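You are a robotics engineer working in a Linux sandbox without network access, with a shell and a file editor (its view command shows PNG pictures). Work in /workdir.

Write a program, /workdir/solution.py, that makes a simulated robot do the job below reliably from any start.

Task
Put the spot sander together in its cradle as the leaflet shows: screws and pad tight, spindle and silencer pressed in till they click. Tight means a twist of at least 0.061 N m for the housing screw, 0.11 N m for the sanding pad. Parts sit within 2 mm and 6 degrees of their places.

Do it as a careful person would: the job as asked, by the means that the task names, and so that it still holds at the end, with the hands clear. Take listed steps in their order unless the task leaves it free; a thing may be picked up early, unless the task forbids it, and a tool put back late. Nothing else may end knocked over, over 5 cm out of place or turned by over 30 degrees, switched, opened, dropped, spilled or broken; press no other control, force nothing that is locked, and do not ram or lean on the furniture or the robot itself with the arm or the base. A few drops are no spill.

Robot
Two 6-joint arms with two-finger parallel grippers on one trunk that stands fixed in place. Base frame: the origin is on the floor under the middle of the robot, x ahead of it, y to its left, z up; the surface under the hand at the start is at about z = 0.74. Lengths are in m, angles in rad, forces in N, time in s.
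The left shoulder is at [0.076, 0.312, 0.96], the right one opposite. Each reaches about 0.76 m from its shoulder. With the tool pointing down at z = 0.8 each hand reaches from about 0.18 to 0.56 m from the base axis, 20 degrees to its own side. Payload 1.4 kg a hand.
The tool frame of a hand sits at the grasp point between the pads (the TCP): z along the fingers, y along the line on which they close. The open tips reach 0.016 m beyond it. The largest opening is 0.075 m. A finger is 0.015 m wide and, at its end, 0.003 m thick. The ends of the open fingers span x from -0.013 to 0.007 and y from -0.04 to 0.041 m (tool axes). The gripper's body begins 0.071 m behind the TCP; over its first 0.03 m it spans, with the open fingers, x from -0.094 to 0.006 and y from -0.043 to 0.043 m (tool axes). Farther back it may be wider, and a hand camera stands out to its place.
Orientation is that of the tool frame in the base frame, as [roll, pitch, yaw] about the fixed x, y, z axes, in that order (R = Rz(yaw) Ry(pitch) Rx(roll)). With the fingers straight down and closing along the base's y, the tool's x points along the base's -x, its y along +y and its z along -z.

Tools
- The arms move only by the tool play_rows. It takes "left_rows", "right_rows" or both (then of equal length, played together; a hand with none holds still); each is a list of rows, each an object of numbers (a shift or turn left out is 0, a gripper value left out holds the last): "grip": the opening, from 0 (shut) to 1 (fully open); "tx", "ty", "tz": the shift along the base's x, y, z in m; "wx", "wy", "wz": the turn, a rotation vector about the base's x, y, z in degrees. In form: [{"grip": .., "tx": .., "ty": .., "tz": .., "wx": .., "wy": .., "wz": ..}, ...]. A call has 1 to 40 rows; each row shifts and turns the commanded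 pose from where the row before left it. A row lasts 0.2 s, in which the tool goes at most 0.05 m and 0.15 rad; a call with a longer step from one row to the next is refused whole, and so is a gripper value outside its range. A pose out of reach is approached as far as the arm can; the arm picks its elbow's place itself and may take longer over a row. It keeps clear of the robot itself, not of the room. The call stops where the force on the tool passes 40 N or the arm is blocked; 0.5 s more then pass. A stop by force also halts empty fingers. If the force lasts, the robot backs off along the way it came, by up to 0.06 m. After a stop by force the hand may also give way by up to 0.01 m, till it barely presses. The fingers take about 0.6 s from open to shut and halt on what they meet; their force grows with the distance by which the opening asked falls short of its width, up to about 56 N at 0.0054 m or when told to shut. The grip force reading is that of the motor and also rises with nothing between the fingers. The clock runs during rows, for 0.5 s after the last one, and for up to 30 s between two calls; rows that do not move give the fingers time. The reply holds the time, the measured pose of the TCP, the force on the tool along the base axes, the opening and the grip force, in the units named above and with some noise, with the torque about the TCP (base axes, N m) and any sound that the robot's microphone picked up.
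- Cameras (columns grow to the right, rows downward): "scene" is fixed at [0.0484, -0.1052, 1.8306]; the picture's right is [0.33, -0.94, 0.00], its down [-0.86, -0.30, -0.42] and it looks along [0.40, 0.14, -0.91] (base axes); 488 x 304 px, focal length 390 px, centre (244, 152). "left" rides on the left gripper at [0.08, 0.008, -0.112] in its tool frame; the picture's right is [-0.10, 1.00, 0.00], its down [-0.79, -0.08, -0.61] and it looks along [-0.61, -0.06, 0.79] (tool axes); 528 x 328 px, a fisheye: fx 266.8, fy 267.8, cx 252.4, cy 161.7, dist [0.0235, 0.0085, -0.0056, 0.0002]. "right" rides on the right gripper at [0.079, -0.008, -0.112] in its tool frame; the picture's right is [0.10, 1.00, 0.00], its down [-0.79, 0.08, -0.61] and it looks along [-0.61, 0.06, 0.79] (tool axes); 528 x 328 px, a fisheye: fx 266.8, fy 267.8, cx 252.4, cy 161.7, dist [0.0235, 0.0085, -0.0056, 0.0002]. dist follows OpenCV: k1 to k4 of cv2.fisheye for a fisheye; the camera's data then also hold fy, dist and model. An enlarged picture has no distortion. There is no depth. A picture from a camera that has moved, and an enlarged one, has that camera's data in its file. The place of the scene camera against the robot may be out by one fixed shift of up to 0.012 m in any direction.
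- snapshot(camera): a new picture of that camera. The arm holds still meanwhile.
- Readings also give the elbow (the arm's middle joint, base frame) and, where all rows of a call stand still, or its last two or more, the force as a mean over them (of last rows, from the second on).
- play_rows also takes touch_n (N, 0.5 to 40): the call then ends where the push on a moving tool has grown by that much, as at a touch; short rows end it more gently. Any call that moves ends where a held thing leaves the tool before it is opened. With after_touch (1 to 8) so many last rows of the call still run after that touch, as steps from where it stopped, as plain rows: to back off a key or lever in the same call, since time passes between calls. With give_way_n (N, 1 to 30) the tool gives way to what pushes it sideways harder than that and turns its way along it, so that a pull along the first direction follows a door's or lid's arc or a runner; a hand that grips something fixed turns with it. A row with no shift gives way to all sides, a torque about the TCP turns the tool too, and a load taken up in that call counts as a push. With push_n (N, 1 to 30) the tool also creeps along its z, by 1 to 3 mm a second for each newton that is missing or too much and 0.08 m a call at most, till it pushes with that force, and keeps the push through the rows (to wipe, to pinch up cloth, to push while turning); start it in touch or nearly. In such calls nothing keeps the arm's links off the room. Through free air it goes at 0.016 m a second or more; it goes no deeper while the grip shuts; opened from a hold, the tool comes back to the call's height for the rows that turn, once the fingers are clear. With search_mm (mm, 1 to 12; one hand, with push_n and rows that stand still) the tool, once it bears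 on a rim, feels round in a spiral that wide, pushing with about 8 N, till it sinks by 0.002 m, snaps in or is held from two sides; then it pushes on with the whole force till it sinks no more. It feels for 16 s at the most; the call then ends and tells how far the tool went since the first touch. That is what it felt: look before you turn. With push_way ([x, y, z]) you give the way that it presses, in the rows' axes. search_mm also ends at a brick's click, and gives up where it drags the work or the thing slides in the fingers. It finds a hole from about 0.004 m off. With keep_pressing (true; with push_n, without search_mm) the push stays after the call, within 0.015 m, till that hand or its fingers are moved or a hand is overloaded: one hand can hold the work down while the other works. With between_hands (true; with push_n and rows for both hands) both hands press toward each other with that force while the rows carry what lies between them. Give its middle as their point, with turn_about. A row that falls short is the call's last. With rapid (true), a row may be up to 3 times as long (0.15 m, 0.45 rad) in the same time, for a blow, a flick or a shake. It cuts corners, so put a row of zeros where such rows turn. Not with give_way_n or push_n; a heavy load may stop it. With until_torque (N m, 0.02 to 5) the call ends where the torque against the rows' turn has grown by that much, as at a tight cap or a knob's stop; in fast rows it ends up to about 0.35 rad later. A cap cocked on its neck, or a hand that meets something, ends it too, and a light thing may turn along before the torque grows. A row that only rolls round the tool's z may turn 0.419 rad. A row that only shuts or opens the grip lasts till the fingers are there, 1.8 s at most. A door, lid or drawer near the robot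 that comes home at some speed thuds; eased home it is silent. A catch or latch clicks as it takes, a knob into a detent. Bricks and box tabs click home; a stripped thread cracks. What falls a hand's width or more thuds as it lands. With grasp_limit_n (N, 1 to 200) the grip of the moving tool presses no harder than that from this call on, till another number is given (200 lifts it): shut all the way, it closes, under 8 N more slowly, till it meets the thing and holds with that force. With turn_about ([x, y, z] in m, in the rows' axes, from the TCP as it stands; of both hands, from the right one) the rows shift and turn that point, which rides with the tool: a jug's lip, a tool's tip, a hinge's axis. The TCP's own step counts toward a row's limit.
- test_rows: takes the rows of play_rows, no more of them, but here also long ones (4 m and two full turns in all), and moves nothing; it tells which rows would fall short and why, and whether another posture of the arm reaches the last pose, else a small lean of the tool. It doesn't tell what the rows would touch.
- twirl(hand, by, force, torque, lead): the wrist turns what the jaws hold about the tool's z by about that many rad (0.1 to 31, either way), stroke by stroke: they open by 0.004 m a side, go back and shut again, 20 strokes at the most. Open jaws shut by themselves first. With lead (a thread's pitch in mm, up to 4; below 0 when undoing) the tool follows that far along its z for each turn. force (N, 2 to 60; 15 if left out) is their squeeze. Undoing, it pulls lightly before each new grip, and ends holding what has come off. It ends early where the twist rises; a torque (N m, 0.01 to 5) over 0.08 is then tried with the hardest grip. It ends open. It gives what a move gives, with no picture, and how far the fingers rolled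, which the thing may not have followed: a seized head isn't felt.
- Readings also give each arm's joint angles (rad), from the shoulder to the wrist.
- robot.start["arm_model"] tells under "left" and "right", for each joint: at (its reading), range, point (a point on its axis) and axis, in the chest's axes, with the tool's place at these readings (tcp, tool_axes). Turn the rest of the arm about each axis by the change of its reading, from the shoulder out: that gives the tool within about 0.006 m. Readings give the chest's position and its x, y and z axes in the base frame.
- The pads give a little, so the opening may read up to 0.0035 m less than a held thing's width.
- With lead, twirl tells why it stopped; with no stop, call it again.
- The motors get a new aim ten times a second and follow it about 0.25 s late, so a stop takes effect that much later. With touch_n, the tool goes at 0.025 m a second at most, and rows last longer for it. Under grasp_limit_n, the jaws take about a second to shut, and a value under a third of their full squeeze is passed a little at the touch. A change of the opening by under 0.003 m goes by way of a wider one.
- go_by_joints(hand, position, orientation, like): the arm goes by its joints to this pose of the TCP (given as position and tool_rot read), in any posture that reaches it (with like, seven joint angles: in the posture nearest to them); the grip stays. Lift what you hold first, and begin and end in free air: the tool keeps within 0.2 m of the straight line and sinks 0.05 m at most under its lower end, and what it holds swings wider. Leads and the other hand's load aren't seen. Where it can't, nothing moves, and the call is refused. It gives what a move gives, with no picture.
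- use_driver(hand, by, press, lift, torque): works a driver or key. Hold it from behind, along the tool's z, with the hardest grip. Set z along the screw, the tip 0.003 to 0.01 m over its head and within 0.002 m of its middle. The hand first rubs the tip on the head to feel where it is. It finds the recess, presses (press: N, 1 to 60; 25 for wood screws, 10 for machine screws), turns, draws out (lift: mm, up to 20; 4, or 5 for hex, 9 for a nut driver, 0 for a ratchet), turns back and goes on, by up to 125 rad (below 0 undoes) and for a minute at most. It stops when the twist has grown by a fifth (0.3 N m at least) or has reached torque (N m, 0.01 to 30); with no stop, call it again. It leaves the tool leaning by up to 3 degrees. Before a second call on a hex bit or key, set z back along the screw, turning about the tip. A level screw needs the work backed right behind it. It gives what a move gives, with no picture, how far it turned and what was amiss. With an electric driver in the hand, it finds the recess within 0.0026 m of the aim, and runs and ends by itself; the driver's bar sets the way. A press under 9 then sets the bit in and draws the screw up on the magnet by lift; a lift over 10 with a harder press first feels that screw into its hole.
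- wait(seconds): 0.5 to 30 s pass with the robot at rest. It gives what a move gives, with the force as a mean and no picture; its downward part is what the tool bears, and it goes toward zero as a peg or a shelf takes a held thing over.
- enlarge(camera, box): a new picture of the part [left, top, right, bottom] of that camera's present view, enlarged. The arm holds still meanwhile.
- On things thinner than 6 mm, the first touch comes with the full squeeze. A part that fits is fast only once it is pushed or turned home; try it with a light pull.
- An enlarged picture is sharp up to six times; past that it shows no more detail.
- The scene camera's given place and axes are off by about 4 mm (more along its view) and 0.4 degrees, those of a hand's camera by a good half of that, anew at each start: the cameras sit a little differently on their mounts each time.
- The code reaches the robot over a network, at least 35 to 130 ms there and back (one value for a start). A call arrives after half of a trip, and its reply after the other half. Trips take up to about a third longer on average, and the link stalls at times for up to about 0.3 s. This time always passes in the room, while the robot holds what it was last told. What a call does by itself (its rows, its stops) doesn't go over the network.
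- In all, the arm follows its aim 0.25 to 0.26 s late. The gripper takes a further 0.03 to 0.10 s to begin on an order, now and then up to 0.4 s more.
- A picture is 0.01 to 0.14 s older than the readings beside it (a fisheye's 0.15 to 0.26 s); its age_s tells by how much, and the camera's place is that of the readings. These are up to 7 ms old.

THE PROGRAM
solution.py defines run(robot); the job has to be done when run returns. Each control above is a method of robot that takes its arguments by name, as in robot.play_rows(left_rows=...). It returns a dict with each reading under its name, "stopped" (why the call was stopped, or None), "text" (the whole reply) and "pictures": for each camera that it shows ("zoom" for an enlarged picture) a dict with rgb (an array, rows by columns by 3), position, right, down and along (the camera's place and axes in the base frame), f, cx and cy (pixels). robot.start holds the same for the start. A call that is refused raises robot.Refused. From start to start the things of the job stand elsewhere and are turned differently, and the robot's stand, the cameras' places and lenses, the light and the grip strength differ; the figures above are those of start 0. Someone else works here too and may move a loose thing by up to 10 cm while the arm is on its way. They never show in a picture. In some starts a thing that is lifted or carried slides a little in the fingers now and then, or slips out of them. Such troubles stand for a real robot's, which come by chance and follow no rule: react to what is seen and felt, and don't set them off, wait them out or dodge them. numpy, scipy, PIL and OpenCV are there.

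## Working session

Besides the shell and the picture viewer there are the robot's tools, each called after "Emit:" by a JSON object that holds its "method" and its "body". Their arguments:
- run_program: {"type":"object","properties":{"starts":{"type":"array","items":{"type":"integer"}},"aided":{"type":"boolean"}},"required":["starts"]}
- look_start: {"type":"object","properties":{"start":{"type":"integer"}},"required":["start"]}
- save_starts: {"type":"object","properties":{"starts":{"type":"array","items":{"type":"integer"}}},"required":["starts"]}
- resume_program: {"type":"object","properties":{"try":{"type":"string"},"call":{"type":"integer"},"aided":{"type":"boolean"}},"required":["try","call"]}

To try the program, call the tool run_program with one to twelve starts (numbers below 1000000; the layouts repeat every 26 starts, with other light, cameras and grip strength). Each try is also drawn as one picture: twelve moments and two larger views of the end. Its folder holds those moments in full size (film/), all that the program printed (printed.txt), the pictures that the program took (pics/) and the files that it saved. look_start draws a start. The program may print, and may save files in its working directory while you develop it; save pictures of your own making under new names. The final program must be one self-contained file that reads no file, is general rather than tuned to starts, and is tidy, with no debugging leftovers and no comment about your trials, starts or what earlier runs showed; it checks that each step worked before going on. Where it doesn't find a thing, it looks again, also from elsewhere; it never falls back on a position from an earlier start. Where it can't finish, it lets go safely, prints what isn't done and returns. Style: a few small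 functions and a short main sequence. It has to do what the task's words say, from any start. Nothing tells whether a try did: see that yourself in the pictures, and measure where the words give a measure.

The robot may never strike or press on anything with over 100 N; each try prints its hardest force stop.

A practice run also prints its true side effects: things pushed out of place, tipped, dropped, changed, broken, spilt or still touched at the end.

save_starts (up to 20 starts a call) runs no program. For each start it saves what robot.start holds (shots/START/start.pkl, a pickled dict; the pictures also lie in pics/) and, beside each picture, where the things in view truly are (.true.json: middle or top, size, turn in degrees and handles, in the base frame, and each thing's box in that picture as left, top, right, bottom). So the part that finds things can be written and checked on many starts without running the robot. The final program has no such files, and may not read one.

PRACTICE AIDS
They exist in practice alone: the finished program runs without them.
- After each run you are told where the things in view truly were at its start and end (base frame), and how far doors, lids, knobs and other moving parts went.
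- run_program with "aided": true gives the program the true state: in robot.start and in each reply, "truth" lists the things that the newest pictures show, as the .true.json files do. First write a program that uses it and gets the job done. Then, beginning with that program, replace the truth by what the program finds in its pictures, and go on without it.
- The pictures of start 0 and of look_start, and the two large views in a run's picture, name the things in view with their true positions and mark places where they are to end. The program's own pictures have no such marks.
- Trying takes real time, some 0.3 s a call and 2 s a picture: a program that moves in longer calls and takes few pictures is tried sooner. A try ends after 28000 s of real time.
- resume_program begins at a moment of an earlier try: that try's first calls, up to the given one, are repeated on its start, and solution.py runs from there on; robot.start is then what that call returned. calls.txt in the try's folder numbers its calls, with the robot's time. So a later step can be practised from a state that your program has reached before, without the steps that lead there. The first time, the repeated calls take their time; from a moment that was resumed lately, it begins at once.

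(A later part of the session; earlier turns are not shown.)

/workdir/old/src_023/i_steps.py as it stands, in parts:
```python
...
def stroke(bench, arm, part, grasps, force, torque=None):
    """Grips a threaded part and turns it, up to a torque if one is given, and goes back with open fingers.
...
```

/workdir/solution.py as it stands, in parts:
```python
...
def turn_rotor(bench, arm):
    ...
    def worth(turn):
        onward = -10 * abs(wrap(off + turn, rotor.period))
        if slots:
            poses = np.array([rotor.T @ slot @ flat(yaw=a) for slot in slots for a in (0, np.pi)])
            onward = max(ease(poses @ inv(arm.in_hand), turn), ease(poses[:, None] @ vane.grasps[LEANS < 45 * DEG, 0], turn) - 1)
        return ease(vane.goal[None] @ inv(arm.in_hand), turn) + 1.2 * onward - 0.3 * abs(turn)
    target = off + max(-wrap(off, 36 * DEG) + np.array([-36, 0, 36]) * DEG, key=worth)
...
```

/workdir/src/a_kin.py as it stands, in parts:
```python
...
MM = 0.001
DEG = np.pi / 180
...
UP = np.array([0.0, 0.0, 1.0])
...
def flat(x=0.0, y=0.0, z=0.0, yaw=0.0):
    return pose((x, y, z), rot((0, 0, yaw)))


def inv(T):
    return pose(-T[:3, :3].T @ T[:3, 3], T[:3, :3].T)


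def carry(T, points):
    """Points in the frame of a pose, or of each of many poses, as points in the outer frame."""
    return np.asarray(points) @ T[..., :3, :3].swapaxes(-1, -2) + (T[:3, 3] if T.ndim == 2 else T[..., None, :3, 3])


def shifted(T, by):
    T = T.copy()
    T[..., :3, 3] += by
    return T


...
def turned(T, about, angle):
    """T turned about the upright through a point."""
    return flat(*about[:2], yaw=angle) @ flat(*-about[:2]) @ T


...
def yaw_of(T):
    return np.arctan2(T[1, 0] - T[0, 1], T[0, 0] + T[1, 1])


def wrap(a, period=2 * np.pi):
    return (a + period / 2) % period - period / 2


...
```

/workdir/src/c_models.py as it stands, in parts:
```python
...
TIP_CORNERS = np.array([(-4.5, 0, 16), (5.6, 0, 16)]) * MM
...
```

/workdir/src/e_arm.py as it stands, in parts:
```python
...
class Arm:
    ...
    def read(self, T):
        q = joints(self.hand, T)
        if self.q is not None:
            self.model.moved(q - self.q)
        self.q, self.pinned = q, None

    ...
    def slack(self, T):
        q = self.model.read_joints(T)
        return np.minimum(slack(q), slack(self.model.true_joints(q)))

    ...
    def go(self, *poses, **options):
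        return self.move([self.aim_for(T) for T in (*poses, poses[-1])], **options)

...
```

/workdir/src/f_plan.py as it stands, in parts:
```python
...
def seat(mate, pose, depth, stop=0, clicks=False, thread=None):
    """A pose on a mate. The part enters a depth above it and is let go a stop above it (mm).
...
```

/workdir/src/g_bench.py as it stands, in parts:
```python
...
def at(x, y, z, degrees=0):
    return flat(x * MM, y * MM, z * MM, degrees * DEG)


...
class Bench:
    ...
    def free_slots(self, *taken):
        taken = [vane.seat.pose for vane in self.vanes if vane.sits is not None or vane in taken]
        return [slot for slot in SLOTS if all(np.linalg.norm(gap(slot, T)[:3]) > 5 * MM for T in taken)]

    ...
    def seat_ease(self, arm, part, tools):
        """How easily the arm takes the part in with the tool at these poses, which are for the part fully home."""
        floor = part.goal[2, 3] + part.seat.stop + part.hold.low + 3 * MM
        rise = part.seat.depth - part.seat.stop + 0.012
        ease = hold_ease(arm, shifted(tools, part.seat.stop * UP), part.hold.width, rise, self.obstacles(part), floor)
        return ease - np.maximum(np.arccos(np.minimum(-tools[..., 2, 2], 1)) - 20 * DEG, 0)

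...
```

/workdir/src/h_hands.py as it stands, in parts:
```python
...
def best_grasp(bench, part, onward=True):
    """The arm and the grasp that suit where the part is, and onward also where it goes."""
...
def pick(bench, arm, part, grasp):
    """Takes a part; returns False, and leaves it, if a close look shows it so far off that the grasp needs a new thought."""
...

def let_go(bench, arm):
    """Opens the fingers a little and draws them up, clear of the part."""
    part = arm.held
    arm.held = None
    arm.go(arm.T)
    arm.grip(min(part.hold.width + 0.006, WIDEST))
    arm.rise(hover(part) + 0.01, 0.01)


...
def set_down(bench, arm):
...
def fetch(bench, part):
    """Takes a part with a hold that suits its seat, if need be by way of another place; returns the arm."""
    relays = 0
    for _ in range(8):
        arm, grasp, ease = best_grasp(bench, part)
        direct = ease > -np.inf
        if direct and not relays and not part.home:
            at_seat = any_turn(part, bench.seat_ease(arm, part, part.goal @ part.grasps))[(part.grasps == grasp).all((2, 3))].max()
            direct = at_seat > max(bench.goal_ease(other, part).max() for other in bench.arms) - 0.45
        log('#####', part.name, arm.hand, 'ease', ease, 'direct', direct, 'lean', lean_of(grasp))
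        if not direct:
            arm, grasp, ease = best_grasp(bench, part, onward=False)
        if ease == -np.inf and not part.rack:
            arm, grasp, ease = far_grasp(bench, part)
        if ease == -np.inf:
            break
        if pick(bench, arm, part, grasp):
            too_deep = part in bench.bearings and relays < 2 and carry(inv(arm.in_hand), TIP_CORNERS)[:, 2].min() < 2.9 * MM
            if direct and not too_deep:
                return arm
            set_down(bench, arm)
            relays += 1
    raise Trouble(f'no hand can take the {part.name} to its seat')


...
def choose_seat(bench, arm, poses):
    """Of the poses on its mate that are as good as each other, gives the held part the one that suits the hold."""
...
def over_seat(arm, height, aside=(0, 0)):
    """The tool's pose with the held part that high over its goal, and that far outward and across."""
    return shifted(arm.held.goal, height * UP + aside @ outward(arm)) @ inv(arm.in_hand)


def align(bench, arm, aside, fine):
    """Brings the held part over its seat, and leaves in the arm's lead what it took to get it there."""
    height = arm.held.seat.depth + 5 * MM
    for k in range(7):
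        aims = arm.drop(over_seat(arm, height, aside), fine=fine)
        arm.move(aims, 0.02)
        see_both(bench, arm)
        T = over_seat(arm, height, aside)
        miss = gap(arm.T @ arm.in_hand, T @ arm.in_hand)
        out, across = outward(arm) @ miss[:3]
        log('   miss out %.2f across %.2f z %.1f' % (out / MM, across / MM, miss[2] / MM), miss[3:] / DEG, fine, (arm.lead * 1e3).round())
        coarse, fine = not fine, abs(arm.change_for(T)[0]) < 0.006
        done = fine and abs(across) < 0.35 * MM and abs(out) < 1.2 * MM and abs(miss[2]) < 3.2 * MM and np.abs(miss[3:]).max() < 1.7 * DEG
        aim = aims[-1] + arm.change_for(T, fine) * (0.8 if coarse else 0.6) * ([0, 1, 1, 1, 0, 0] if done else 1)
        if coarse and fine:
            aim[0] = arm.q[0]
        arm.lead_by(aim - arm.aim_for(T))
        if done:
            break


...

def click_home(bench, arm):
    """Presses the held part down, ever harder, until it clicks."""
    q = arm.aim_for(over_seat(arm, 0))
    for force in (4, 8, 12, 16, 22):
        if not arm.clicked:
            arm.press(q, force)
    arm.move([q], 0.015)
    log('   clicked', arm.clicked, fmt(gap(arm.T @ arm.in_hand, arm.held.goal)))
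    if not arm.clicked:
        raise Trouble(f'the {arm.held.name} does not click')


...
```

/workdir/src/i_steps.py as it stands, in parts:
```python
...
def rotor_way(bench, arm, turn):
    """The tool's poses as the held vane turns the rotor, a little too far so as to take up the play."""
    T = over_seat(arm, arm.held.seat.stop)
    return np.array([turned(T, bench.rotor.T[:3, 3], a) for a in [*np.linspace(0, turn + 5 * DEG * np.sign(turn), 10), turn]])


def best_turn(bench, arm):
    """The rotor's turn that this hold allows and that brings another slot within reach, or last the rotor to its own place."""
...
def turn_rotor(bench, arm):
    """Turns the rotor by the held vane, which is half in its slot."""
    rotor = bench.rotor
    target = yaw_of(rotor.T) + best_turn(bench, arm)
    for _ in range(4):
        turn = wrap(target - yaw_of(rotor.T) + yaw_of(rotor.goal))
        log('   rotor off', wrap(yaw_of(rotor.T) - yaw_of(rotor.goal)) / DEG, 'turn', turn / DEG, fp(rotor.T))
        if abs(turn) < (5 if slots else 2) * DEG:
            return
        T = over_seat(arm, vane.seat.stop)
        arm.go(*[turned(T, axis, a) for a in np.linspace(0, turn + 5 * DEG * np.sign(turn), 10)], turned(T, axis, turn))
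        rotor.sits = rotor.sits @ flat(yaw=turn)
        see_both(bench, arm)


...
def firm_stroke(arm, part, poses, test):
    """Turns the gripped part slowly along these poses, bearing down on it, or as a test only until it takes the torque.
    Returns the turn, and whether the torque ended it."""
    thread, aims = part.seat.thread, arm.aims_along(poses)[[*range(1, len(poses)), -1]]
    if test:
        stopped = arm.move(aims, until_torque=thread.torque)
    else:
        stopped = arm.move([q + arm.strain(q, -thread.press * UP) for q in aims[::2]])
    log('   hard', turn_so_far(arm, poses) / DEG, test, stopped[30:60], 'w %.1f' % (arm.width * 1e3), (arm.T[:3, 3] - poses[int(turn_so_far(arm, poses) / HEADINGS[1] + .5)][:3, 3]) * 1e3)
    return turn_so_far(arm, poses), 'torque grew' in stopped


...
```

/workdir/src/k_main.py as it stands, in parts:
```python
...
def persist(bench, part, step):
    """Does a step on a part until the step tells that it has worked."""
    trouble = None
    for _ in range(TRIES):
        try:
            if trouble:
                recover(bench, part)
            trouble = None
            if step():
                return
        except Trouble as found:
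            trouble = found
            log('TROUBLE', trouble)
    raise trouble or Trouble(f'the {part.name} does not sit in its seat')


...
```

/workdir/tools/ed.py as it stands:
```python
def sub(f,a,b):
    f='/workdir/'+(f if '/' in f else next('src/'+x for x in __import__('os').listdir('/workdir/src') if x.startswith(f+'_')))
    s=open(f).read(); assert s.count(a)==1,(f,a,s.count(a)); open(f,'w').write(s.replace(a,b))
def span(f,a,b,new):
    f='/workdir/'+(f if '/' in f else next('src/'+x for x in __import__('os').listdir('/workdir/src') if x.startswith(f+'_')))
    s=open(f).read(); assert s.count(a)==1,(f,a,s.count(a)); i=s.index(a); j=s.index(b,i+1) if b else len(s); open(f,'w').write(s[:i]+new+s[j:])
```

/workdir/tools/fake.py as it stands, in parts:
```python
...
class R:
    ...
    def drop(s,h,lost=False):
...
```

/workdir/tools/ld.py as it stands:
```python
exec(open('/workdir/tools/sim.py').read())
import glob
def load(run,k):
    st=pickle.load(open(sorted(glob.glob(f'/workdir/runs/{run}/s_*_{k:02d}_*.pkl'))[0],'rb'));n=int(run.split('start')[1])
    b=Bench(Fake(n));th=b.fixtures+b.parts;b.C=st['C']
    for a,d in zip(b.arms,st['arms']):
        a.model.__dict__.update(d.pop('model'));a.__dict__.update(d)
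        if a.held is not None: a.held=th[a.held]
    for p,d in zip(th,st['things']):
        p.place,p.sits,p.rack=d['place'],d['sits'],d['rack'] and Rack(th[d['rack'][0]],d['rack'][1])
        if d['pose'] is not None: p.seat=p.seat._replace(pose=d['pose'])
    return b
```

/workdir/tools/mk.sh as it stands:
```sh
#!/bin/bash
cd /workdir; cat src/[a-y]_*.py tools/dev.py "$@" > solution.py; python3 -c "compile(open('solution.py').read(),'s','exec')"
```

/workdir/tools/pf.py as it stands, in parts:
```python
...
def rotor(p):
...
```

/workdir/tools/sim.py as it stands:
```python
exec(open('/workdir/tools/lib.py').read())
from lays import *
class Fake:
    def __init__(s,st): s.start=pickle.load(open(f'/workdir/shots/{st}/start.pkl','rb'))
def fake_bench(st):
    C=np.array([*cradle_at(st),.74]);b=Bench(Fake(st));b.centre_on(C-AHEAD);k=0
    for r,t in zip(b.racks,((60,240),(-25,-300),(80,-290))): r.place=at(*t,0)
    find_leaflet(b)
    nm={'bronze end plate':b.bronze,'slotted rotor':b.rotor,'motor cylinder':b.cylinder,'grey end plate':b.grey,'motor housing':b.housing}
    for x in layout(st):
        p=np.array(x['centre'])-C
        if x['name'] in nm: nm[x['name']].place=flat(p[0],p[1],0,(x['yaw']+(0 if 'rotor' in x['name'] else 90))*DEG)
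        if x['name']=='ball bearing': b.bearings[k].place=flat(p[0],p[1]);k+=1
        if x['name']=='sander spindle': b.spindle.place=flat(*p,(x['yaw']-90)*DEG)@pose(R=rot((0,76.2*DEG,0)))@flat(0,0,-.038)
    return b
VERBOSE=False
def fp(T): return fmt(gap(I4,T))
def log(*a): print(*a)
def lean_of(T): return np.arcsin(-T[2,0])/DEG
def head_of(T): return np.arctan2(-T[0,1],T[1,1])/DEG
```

```bash
cd /workdir; cat > /tmp/e.py <<'E'
exec(open('/workdir/tools/ed.py').read())
sub('i','turn = wrap(target - yaw_of(rotor.T) + yaw_of(rotor.goal))','turn = wrap(target - yaw_of(rotor.T))')
sub('i','''(5 if slots else 2) * DEG:
            return
        T = over_seat(arm, vane.seat.stop)
        arm.go(*[turned(T, axis, a) for a in np.linspace(0, turn + 5 * DEG * np.sign(turn), 10)], turned(T, axis, turn))
''','''(5 if bench.free_slots(arm.held) else 2) * DEG:
            return
        arm.go(*rotor_way(bench, arm, turn))
''')
sub('i','for q in aims[::2]])','for q in aims])')
sub('h','''    relays = 0
    for _ in range(8):''','''    relays, lift = 0, 0
    for _ in range(8):''')
sub('h','''        if pick(bench, arm, part, grasp):
            too_deep = part in bench.bearings and relays < 2 and carry(inv(arm.in_hand), TIP_CORNERS)[:, 2].min() < 2.9 * MM
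            if direct and not too_deep:
                return arm
            set_down(bench, arm)
            relays += 1
''','''        if pick(bench, arm, part, shifted(grasp, lift * UP)):
            tips = carry(inv(arm.in_hand), TIP_CORNERS)[:, 2].min()
            too_deep = part in bench.bearings and relays < 3 and tips < 2.9 * MM
            log('   tips', tips / MM, 'lift', lift / MM)
            if direct and not too_deep:
                return arm
            set_down(bench, arm)
            relays, lift = relays + 1, lift + too_deep * min(4 * MM - tips, 1.5 * MM)
''')
E
python3 /tmp/e.py; grep -n -B2 -A22 "^class Part" src/*.py | head -70; tools/mk.sh tools/x9.py; cat tools/x9.py; cat > tools/an24.py <<'E'
exec(open('/workdir/tools/ld.py').read())
log=lambda *a:None
for run in sys.argv[1:]:
    b=load(run,4);o=[]
    for v in b.vanes:
        arm,grasp,ease=best_grasp(b,v)
        if ease==-np.inf: o.append('NONE');break
        arm.held,arm.in_hand,v.rack=v,inv(grasp),None;arm.planned=arm.in_hand
        choose_seat(b,arm,np.array([slot@flat(yaw=a) for slot in b.free_slots() for a in(0,np.pi)]))
        t=best_turn(b,arm);w=rotor_way(b,arm,t)
        o.append(f'{arm.hand[0]} {ease:.2f} t{t/DEG:.0f} s{arm.slack(w).min():.2f} e{b.seat_ease(arm,v,shifted(w,-v.seat.stop*UP)).min():.1f}')
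        b.rotor.sits=b.rotor.sits@flat(yaw=t);v.sits=v.seat.pose;arm.held=None
    print(run,b.C[:2].round(2),' | '.join(o),'end',round(wrap(yaw_of(b.rotor.T)-yaw_of(b.rotor.goal),72*DEG)/DEG),flush=True)
E
(python3 tools/an24.py 025_start{19,2,7,16,17,9,12,14} & python3 tools/an24.py 025_start{15,4,8,10} 024_start{0,1,3,5,6,11,13,18}; wait)
```

```text
src/f_plan.py-61-
src/f_plan.py-62-
src/f_plan.py:63:class Part(Thing):
src/f_plan.py-64-    """A part of the sander. It lies loose or stands in a rack, until it sits on its mate; its weight is in N."""
src/f_plan.py-65-
src/f_plan.py-66-    def __init__(self, name, shape, period, weight, hold, seat, play=(0.3, 0.5), rack=None, rests=(np.eye(4),), **ways):
src/f_plan.py-67-        super().__init__(name, shape, period, None, rack, rests)
src/f_plan.py-68-        self.weight, self.hold, self.seat = weight, hold, seat
src/f_plan.py-69-        self.turns_left = seat.thread.turns if seat.thread else 0
src/f_plan.py-70-        self.play = doubt((play[0], play[0], 0.1), (0.1, 0.1, play[1]))
src/f_plan.py-71-        self.grasps = grasps_for(hold.low, **ways) if hold else None
src/f_plan.py-72-
src/f_plan.py-73-    @property
src/f_plan.py-74-    def goal(self):
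src/f_plan.py-75-        mate = self.seat.mate
src/f_plan.py-76-        return (mate.goal if mate.sits is None else mate.T) @ self.seat.pose
src/f_plan.py-77-
src/f_plan.py-78-    def seats(self):
src/f_plan.py-79-        """The poses on its mate that are as good as each other."""
src/f_plan.py-80-        return np.array([self.seat.pose @ flat(yaw=a) for a in np.arange(0, 6.28, self.period or 4 * DEG)])
src/f_plan.py-81-
src/f_plan.py-82-    def balls(self):
src/f_plan.py-83-        """Balls that fill its round or boxed outline."""
src/f_plan.py-84-        balls = []
src/f_plan.py-85-        for s in self.shape.solids:
TRIES=5;LIMIT=6000
def before(b,k):
    global TRIES,VERBOSE
    if k>=21: TRIES=3;VERBOSE=True
025_start15 [ 0.51 -0.09] l 0.60 t36 s0.36 e0.6 | l 0.50 t0 s0.51 e0.4 | l 0.43 t72 s0.29 e0.3 | l 0.50 t0 s0.51 e0.4 | l 0.43 t36 s0.29 e0.3 end 0
025_start19 [ 0.46 -0.14] r 0.62 t-0 s1.17 e0.8 | l 0.60 t36 s0.23 e0.4 | l 0.50 t0 s0.50 e0.4 | l 0.44 t72 s0.39 e0.4 | l 0.44 t36 s0.39 e0.4 end 0
025_start4 [ 0.51 -0.04] l 0.71 t0 s0.32 e0.8 | l 0.62 t-36 s0.33 e0.6 | l 0.73 t0 s0.31 e0.8 | l 0.23 t-36 s0.34 e0.2 | l 0.42 t0 s0.13 e-0.4 end 0
025_start2 [0.51 0.01] l 0.82 t0 s0.41 e0.9 | l 0.73 t0 s0.44 e0.8 | l 0.73 t0 s0.36 e0.7 | l 0.61 t36 s0.37 e0.5 | l 0.73 t36 s0.33 e0.7 end 0
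025_start8 [ 0.51 -0.04] l 0.71 t-0 s0.43 e0.7 | l 0.62 t-0 s0.47 e0.6 | l 0.54 t-72 s0.24 e0.4 | l 0.63 t0 s0.47 e0.6 | l 0.55 t0 s0.24 e0.4 end 0
025_start7 [0.51 0.11] l 0.84 t-0 s0.56 e0.9 | l 0.83 t0 s0.68 e0.9 | l 0.82 t0 s0.64 e0.9 | l 0.81 t0 s0.40 e0.8 | l 0.80 t0 s0.33 e0.8 end 0
025_start10 [0.51 0.01] l 0.82 t0 s0.37 e0.9 | l 0.74 t0 s0.41 e0.8 | l 0.73 t-36 s0.39 e0.7 | l 0.63 t-36 s0.43 e0.5 | l 0.73 t0 s0.32 e0.7 end 0
025_start16 [0.51 0.01] l 0.81 t-2 s0.48 e0.9 | l 0.81 t0 s0.32 e0.8 | l 0.79 t0 s0.23 e0.7 | l 0.73 t36 s0.30 e0.7 | l 0.82 t36 s0.27 e0.8 end 0
024_start0 [0.51 0.01] l 0.82 t-0 s0.40 e0.9 | l 0.78 t-72 s0.23 e0.7 | l 0.78 t-72 s0.23 e0.7 | l 0.79 t-72 s0.23 e0.7 | l 0.79 t0 s0.23 e0.7 end 0
025_start17 [0.51 0.01] l 0.87 t0 s0.25 e0.9 | l 0.82 t0 s0.28 e0.9 | l 0.81 t0 s0.37 e0.8 | l 0.73 t36 s0.35 e0.7 | l 0.82 t36 s0.32 e0.8 end 0
024_start1 [ 0.51 -0.04] l 0.80 t0 s0.25 e0.8 | l 0.73 t0 s0.27 e0.8 | l 0.61 t0 s0.36 e0.5 | l 0.61 t36 s0.26 e0.5 | l 0.61 t36 s0.41 e0.5 end 0
025_start9 [0.51 0.01] l 0.81 t0 s0.49 e0.9 | l 0.80 t0 s0.31 e0.8 | l 0.77 t0 s0.21 e0.6 | l 0.72 t36 s0.29 e0.7 | l 0.82 t36 s0.26 e0.8 end 0
024_start3 [0.51 0.01] l 0.90 t-0 s0.25 e0.9 | l 0.83 t0 s0.29 e0.9 | l 0.82 t0 s0.34 e0.8 | l 0.73 t36 s0.37 e0.7 | l 0.82 t36 s0.34 e0.8 end 0
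025_start12 [0.51 0.01] l 0.81 t0 s0.47 e0.9 | l 0.80 t-0 s0.29 e0.8 | l 0.73 t-0 s0.51 e0.8 | l 0.72 t36 s0.27 e0.7 | l 0.80 t36 s0.24 e0.7 end 0
024_start5 [0.51 0.06] l 0.90 t0 s0.47 e1.0 | l 0.90 t0 s0.43 e0.9 | l 0.87 t0 s0.24 e0.7 | l 0.83 t0 s0.51 e0.9 | l 0.81 t0 s0.22 e0.7 end 0
025_start14 [ 0.51 -0.04] l 0.72 t0 s0.37 e0.8 | l 0.62 t-36 s0.38 e0.6 | l 0.73 t0 s0.37 e0.8 | l 0.23 t-36 s0.41 e0.2 | l 0.42 t0 s0.36 e0.3 end 0
024_start6 [ 0.51 -0.09] l 0.49 t36 s0.41 e0.4 | l 0.49 t36 s0.11 e-inf | l 0.49 t36 s0.41 e0.4 | l 0.50 t36 s0.11 e-inf | l 0.50 t0 s0.53 e0.4 end 0
024_start11 [0.51 0.01] l 0.81 t0 s0.50 e0.9 | l 0.81 t0 s0.33 e0.8 | l 0.80 t0 s0.24 e0.8 | l 0.73 t36 s0.30 e0.7 | l 0.82 t36 s0.27 e0.8 end 0
024_start13 [0.51 0.01] l 0.82 t0 s0.28 e0.9 | l 0.73 t0 s0.32 e0.7 | l 0.72 t-72 s0.28 e0.7 | l 0.74 t0 s0.33 e0.8 | l 0.73 t0 s0.28 e0.7 end 0
024_start18 [0.51 0.01] l 0.82 t0 s0.36 e0.9 | l 0.73 t0 s0.41 e0.8 | l 0.73 t-36 s0.39 e0.7 | l 0.63 t-36 s0.42 e0.5 | l 0.73 t0 s0.39 e0.7 end 0
```

```bash
cd /workdir; cat > /tmp/e.py <<'E'
exec(open('/workdir/tools/ed.py').read())
sub('i','+ 1.2 * onward - 0.3 * abs(turn)','+ 1.2 * onward - 0.5 * turn ** 2')
sub('k',"            log('TROUBLE', trouble)\n","            log('TROUBLE', trouble)\n            print(f'Setback: {trouble}.')\n")
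E
python3 /tmp/e.py; cat tools/mk.sh; cat > tools/final.py <<'E'
import glob,re,ast,collections
s=''.join(open(f).read() for f in sorted(glob.glob('/workdir/src/*.py')))
s=''.join(l for l in s.splitlines(True) if not re.match(r'\s*(if .*: )?(log|truths)\(',l))
s=re.sub(r'\n{4,}','\n\n\n',s)
open('/workdir/solution.py','w').write(s)
t=ast.parse(s)
used=collections.Counter([n.id for n in ast.walk(t) if isinstance(n,ast.Name) and isinstance(n.ctx,ast.Load)]+[n.attr for n in ast.walk(t) if isinstance(n,ast.Attribute) and isinstance(n.ctx,ast.Load)])
import builtins
top=set()
for n in ast.walk(t):
    if isinstance(n,(ast.FunctionDef,ast.ClassDef)):
        top.add(n.name)
        if not used[n.name] and not n.name.startswith('__'): print('unused def',n.name)
    if isinstance(n,ast.Name) and isinstance(n.ctx,ast.Store): top.add(n.id)
    if isinstance(n,ast.arg): top.add(n.arg)
    if isinstance(n,ast.ExceptHandler): top.add(n.name)
    if isinstance(n,(ast.Import,ast.ImportFrom)):
        for a in n.names:
            top.add(a.asname or a.name)
            if not used[a.asname or a.name]: print('unused import',a.name)
    if isinstance(n,ast.Attribute) and isinstance(n.ctx,ast.Store) and not used[n.attr]: print('unused attr',n.attr)
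print('undefined',{n.id for n in ast.walk(t) if isinstance(n,ast.Name) and n.id not in top and not hasattr(builtins,n.id)})
for n in t.body:
    if isinstance(n,ast.Assign):
        for x in ast.walk(n.targets[0]):
            if isinstance(x,ast.Name) and not used[x.id]: print('unused const',x.id)
for f in ast.walk(t):
    if isinstance(f,ast.FunctionDef):
        ld={n.id for n in ast.walk(f) if isinstance(n,ast.Name) and isinstance(n.ctx,ast.Load)}
        st={n.id for n in ast.walk(f) if isinstance(n,ast.Name) and isinstance(n.ctx,ast.Store)}|{a.arg for a in f.args.args}
        if st-ld-{'_','self'}: print('unused local',f.name,st-ld-{'_','self'})
print(len(s.splitlines()),'lines, longest',max(map(len,s.splitlines())))
E
python3 tools/final.py; head -24 solution.py; grep -n "#" solution.py | grep -v "# ------" | head -20; grep -n "open(\|truth\|VERBOSE\|pickle\|imwrite" solution.py; sed -n 1,36p src/k_main.py; cat tools/fake.py | head -30
```

```text
#!/bin/bash
cd /workdir; cat src/[a-y]_*.py tools/dev.py "$@" > solution.py; python3 -c "compile(open('solution.py').read(),'s','exec')"
unused def run
undefined set()
unused local let_go {'bench'}
unused local align {'k'}
unused local click_home {'bench'}
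2088 lines, longest 143
from collections import namedtuple
from contextlib import suppress
from functools import partial

import numpy as np
import cv2
from scipy.linalg import block_diag
from scipy.spatial import ConvexHull
from scipy.spatial.transform import Rotation

MM = 0.001
DEG = np.pi / 180
TABLE = 0.74
UP = np.array([0.0, 0.0, 1.0])


# ---------------------------------------------------------------- poses

def pose(p=(0, 0, 0), R=np.eye(3)):
    T = np.eye(4)
    T[:3, :3], T[:3, 3] = R, p
    return T


283:# The bench frame stands on the table under the sander's axis, with the handle along -y.


# ---------------------------------------------------------------- the job

TRIES = 8


def get_ready(bench):
    """Learns where the hands truly are, and finds everything."""
    find_cradle(bench)
    find_leaflet(bench)
    for arm in bench.arms:
        bench.park(arm)
        arm.find_fingers()
    for arm in bench.arms:
        calibrate(bench, arm, [(0, 15, 0.33)], 0.13, 0.06)
    survey(bench, bench.racks + tuple(part for part in bench.parts if part.hold and not part.rack))
    for arm in bench.arms:
        calibrate(bench, arm, [(-35, 20, 0.22), (35, 20, 0.22)], 0.09, 0.02)
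    choose_twin(bench, *bench.bearings)


def calibrate(bench, arm, views, radius, reach):
    bench.park(bench.other(arm))
    for offset, lean, distance in views:
        bench.travel(arm, bench.viewpoint(arm, 0.03 * UP, distance, offset * DEG, lean * DEG))
        bench.sight(arm, radius=radius, reach=reach)


def look_from(bench, part, T):
    """Brings the nearer hand to where it sees a part that stands at T; returns that arm."""
    p = carry(T, part.shape.middle)
    arm = max(bench.arms, key=lambda arm: -abs(arm.bearing(p)))
    bench.park(bench.other(arm))
    bench.travel(arm, bench.viewpoint(arm, p, 0.2), WIDEST)
    return arm
# offline smoke test: perfect arm, oracle vision.  usage: fake.py START [fault ...]
exec(open('/workdir/tools/sim.py').read())
import os,traceback,copy
ST=int(sys.argv[1]);FAULTS=dict(a.split('=') for a in sys.argv[2:]);os.makedirs('/tmp/fk',exist_ok=True);os.chdir('/tmp/fk')
W=fake_bench(ST);C=np.array([*cradle_at(ST),.74]);rng=np.random.default_rng(ST)
for p in W.parts+W.fixtures: p.true=p.T.copy();p.on=p is W.head
def seats_of(p):
    m=W.bronze if p is W.rotor else W.rotor if p.shape is VANE else W.housing if p.shape in(SCREW,SPINDLE) else W.spindle if p is W.pad else W.head
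    if p.shape is VANE: return [m.true@s for s in SLOTS]
    if p.shape is SCREW: return [m.true@s.seat.pose for s in W.screws]
    if p.shape is BEARING: return [W.head.true@at(0,0,35)]+[W.grey.true@at(0,0,3)]*W.grey.on
    return [m.true@p.seat.pose]
def seat_near(p,T,r=1.2*MM): return next((S for S in sorted(seats_of(p),key=lambda S:np.linalg.norm((S-T)[:3,3])) if np.hypot(*(S-T)[:2,3])<r and T[2,3]<S[2,3]+p.seat.depth+MM),None)
class R:
    class Refused(Exception): pass
    def __init__(s):
        s.start=W.robot.start;s.t=0;s.h={}
        for a in W.arms: s.h[a.hand]=dict(aim=a.aim.copy(),T=a.aim.copy(),w=.075,held=None,mount=a.mount,opt=a.optics,count=0)
    def reply(s,stopped=None,text=''):
        r=dict(stopped=stopped,text=text,time_s=round(s.t,1))
        for k,h in s.h.items(): r|={k+'_position':h['T'][:3,3],k+'_tool_rot':Rotation.from_matrix(h['T'][:3,:3]).as_euler('xyz'),k+'_grip_width':h['w']}
        return r
    def drop(s,h,lost=False):
        p,h['held']=h['held'],None;S=None if lost else seat_near(p,p.true,2*MM)
        if S is not None:
            z=S[2,3] if not p.seat.thread else p.true[2,3] if p.on else S[2,3]+p.seat.thread.rest
            p.true=flat(*S[:2,3],z,yaw_of(S) if p.period and p is not W.rotor else yaw_of(p.true));p.on=True
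        elif p.home and not lost and np.linalg.norm((p.true-p.home.thing.true@p.home.pose)[:3,3])<.004: pass
        else:
            xy=p.true[:2,3]+(np.array([0,.13]) if np.hypot(*p.true[:2,3])<.1 else 0);r=p.rests[-1] if lost else p.rests[0]
```

```bash
cd /workdir; cat > /tmp/e.py <<'E'
exec(open('/workdir/tools/ed.py').read())
import re,glob
sub('k','TRIES = 8','TRIES = 6')
for f in glob.glob('/workdir/src/*.py'):
    s=open(f).read();t=s.replace('let_go(bench, arm)','let_go(arm)').replace('click_home(bench, arm)','click_home(arm)').replace('    for k in range(7):\n        aims = arm.drop(over_seat','    for _ in range(7):\n        aims = arm.drop(over_seat')
    if t!=s: open(f,'w').write(t)
sub('a','from collections import namedtuple\n','''"""Puts the spot sander together in its cradle, in the order of its leaflet.

Every thing is known by its shape, whose edges are fitted to the pictures. Each look at the cradle also corrects the
arm's readings. A part is picked, measured in the fingers, brought over its seat by sight, felt in, let go and looked at.
"""
from collections import namedtuple
''')
E
python3 /tmp/e.py; grep -n "let_go\|click_home" tools/dev.py tools/fake.py tools/sim.py; head -12 tools/sim.py; tools/mk.sh tools/x9.py; (timeout 200 python3 tools/fake.py 19 | tail -3) & (timeout 200 python3 tools/fake.py 2 | tail -3); wait
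```

```text
exec(open('/workdir/tools/lib.py').read())
from lays import *
class Fake:
    def __init__(s,st): s.start=pickle.load(open(f'/workdir/shots/{st}/start.pkl','rb'))
def fake_bench(st):
    C=np.array([*cradle_at(st),.74]);b=Bench(Fake(st));b.centre_on(C-AHEAD);k=0
    for r,t in zip(b.racks,((60,240),(-25,-300),(80,-290))): r.place=at(*t,0)
    find_leaflet(b)
    nm={'bronze end plate':b.bronze,'slotted rotor':b.rotor,'motor cylinder':b.cylinder,'grey end plate':b.grey,'motor housing':b.housing}
    for x in layout(st):
        p=np.array(x['centre'])-C
        if x['name'] in nm: nm[x['name']].place=flat(p[0],p[1],0,(x['yaw']+(0 if 'rotor' in x['name'] else 90))*DEG)
   hard 0.0 True asked w 61.0 [-0.9   0.02 -2.23]
   hard 4.0 True asked w 61.0 [1.63 3.06 3.7 ]
sim 1416 off: []
   hard 0.0 True asked w 61.0 [-0.61 -0.33 -1.5 ]
   hard 4.0 True asked w 61.0 [-0.16  1.43  2.75]
sim 1285 off: []
```

```bash
cd /workdir; python3 tools/final.py; cp -r src old/src_026; cp solution.py old/solution_026.py
python3 -c "
import importlib.util as u;s=u.spec_from_file_location('s','solution.py');m=u.module_from_spec(s);s.loader.exec_module(m);print(m.run)"
```

```text
unused def run
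undefined set()
2093 lines, longest 143
<function run at 0x7f827e930680>
```

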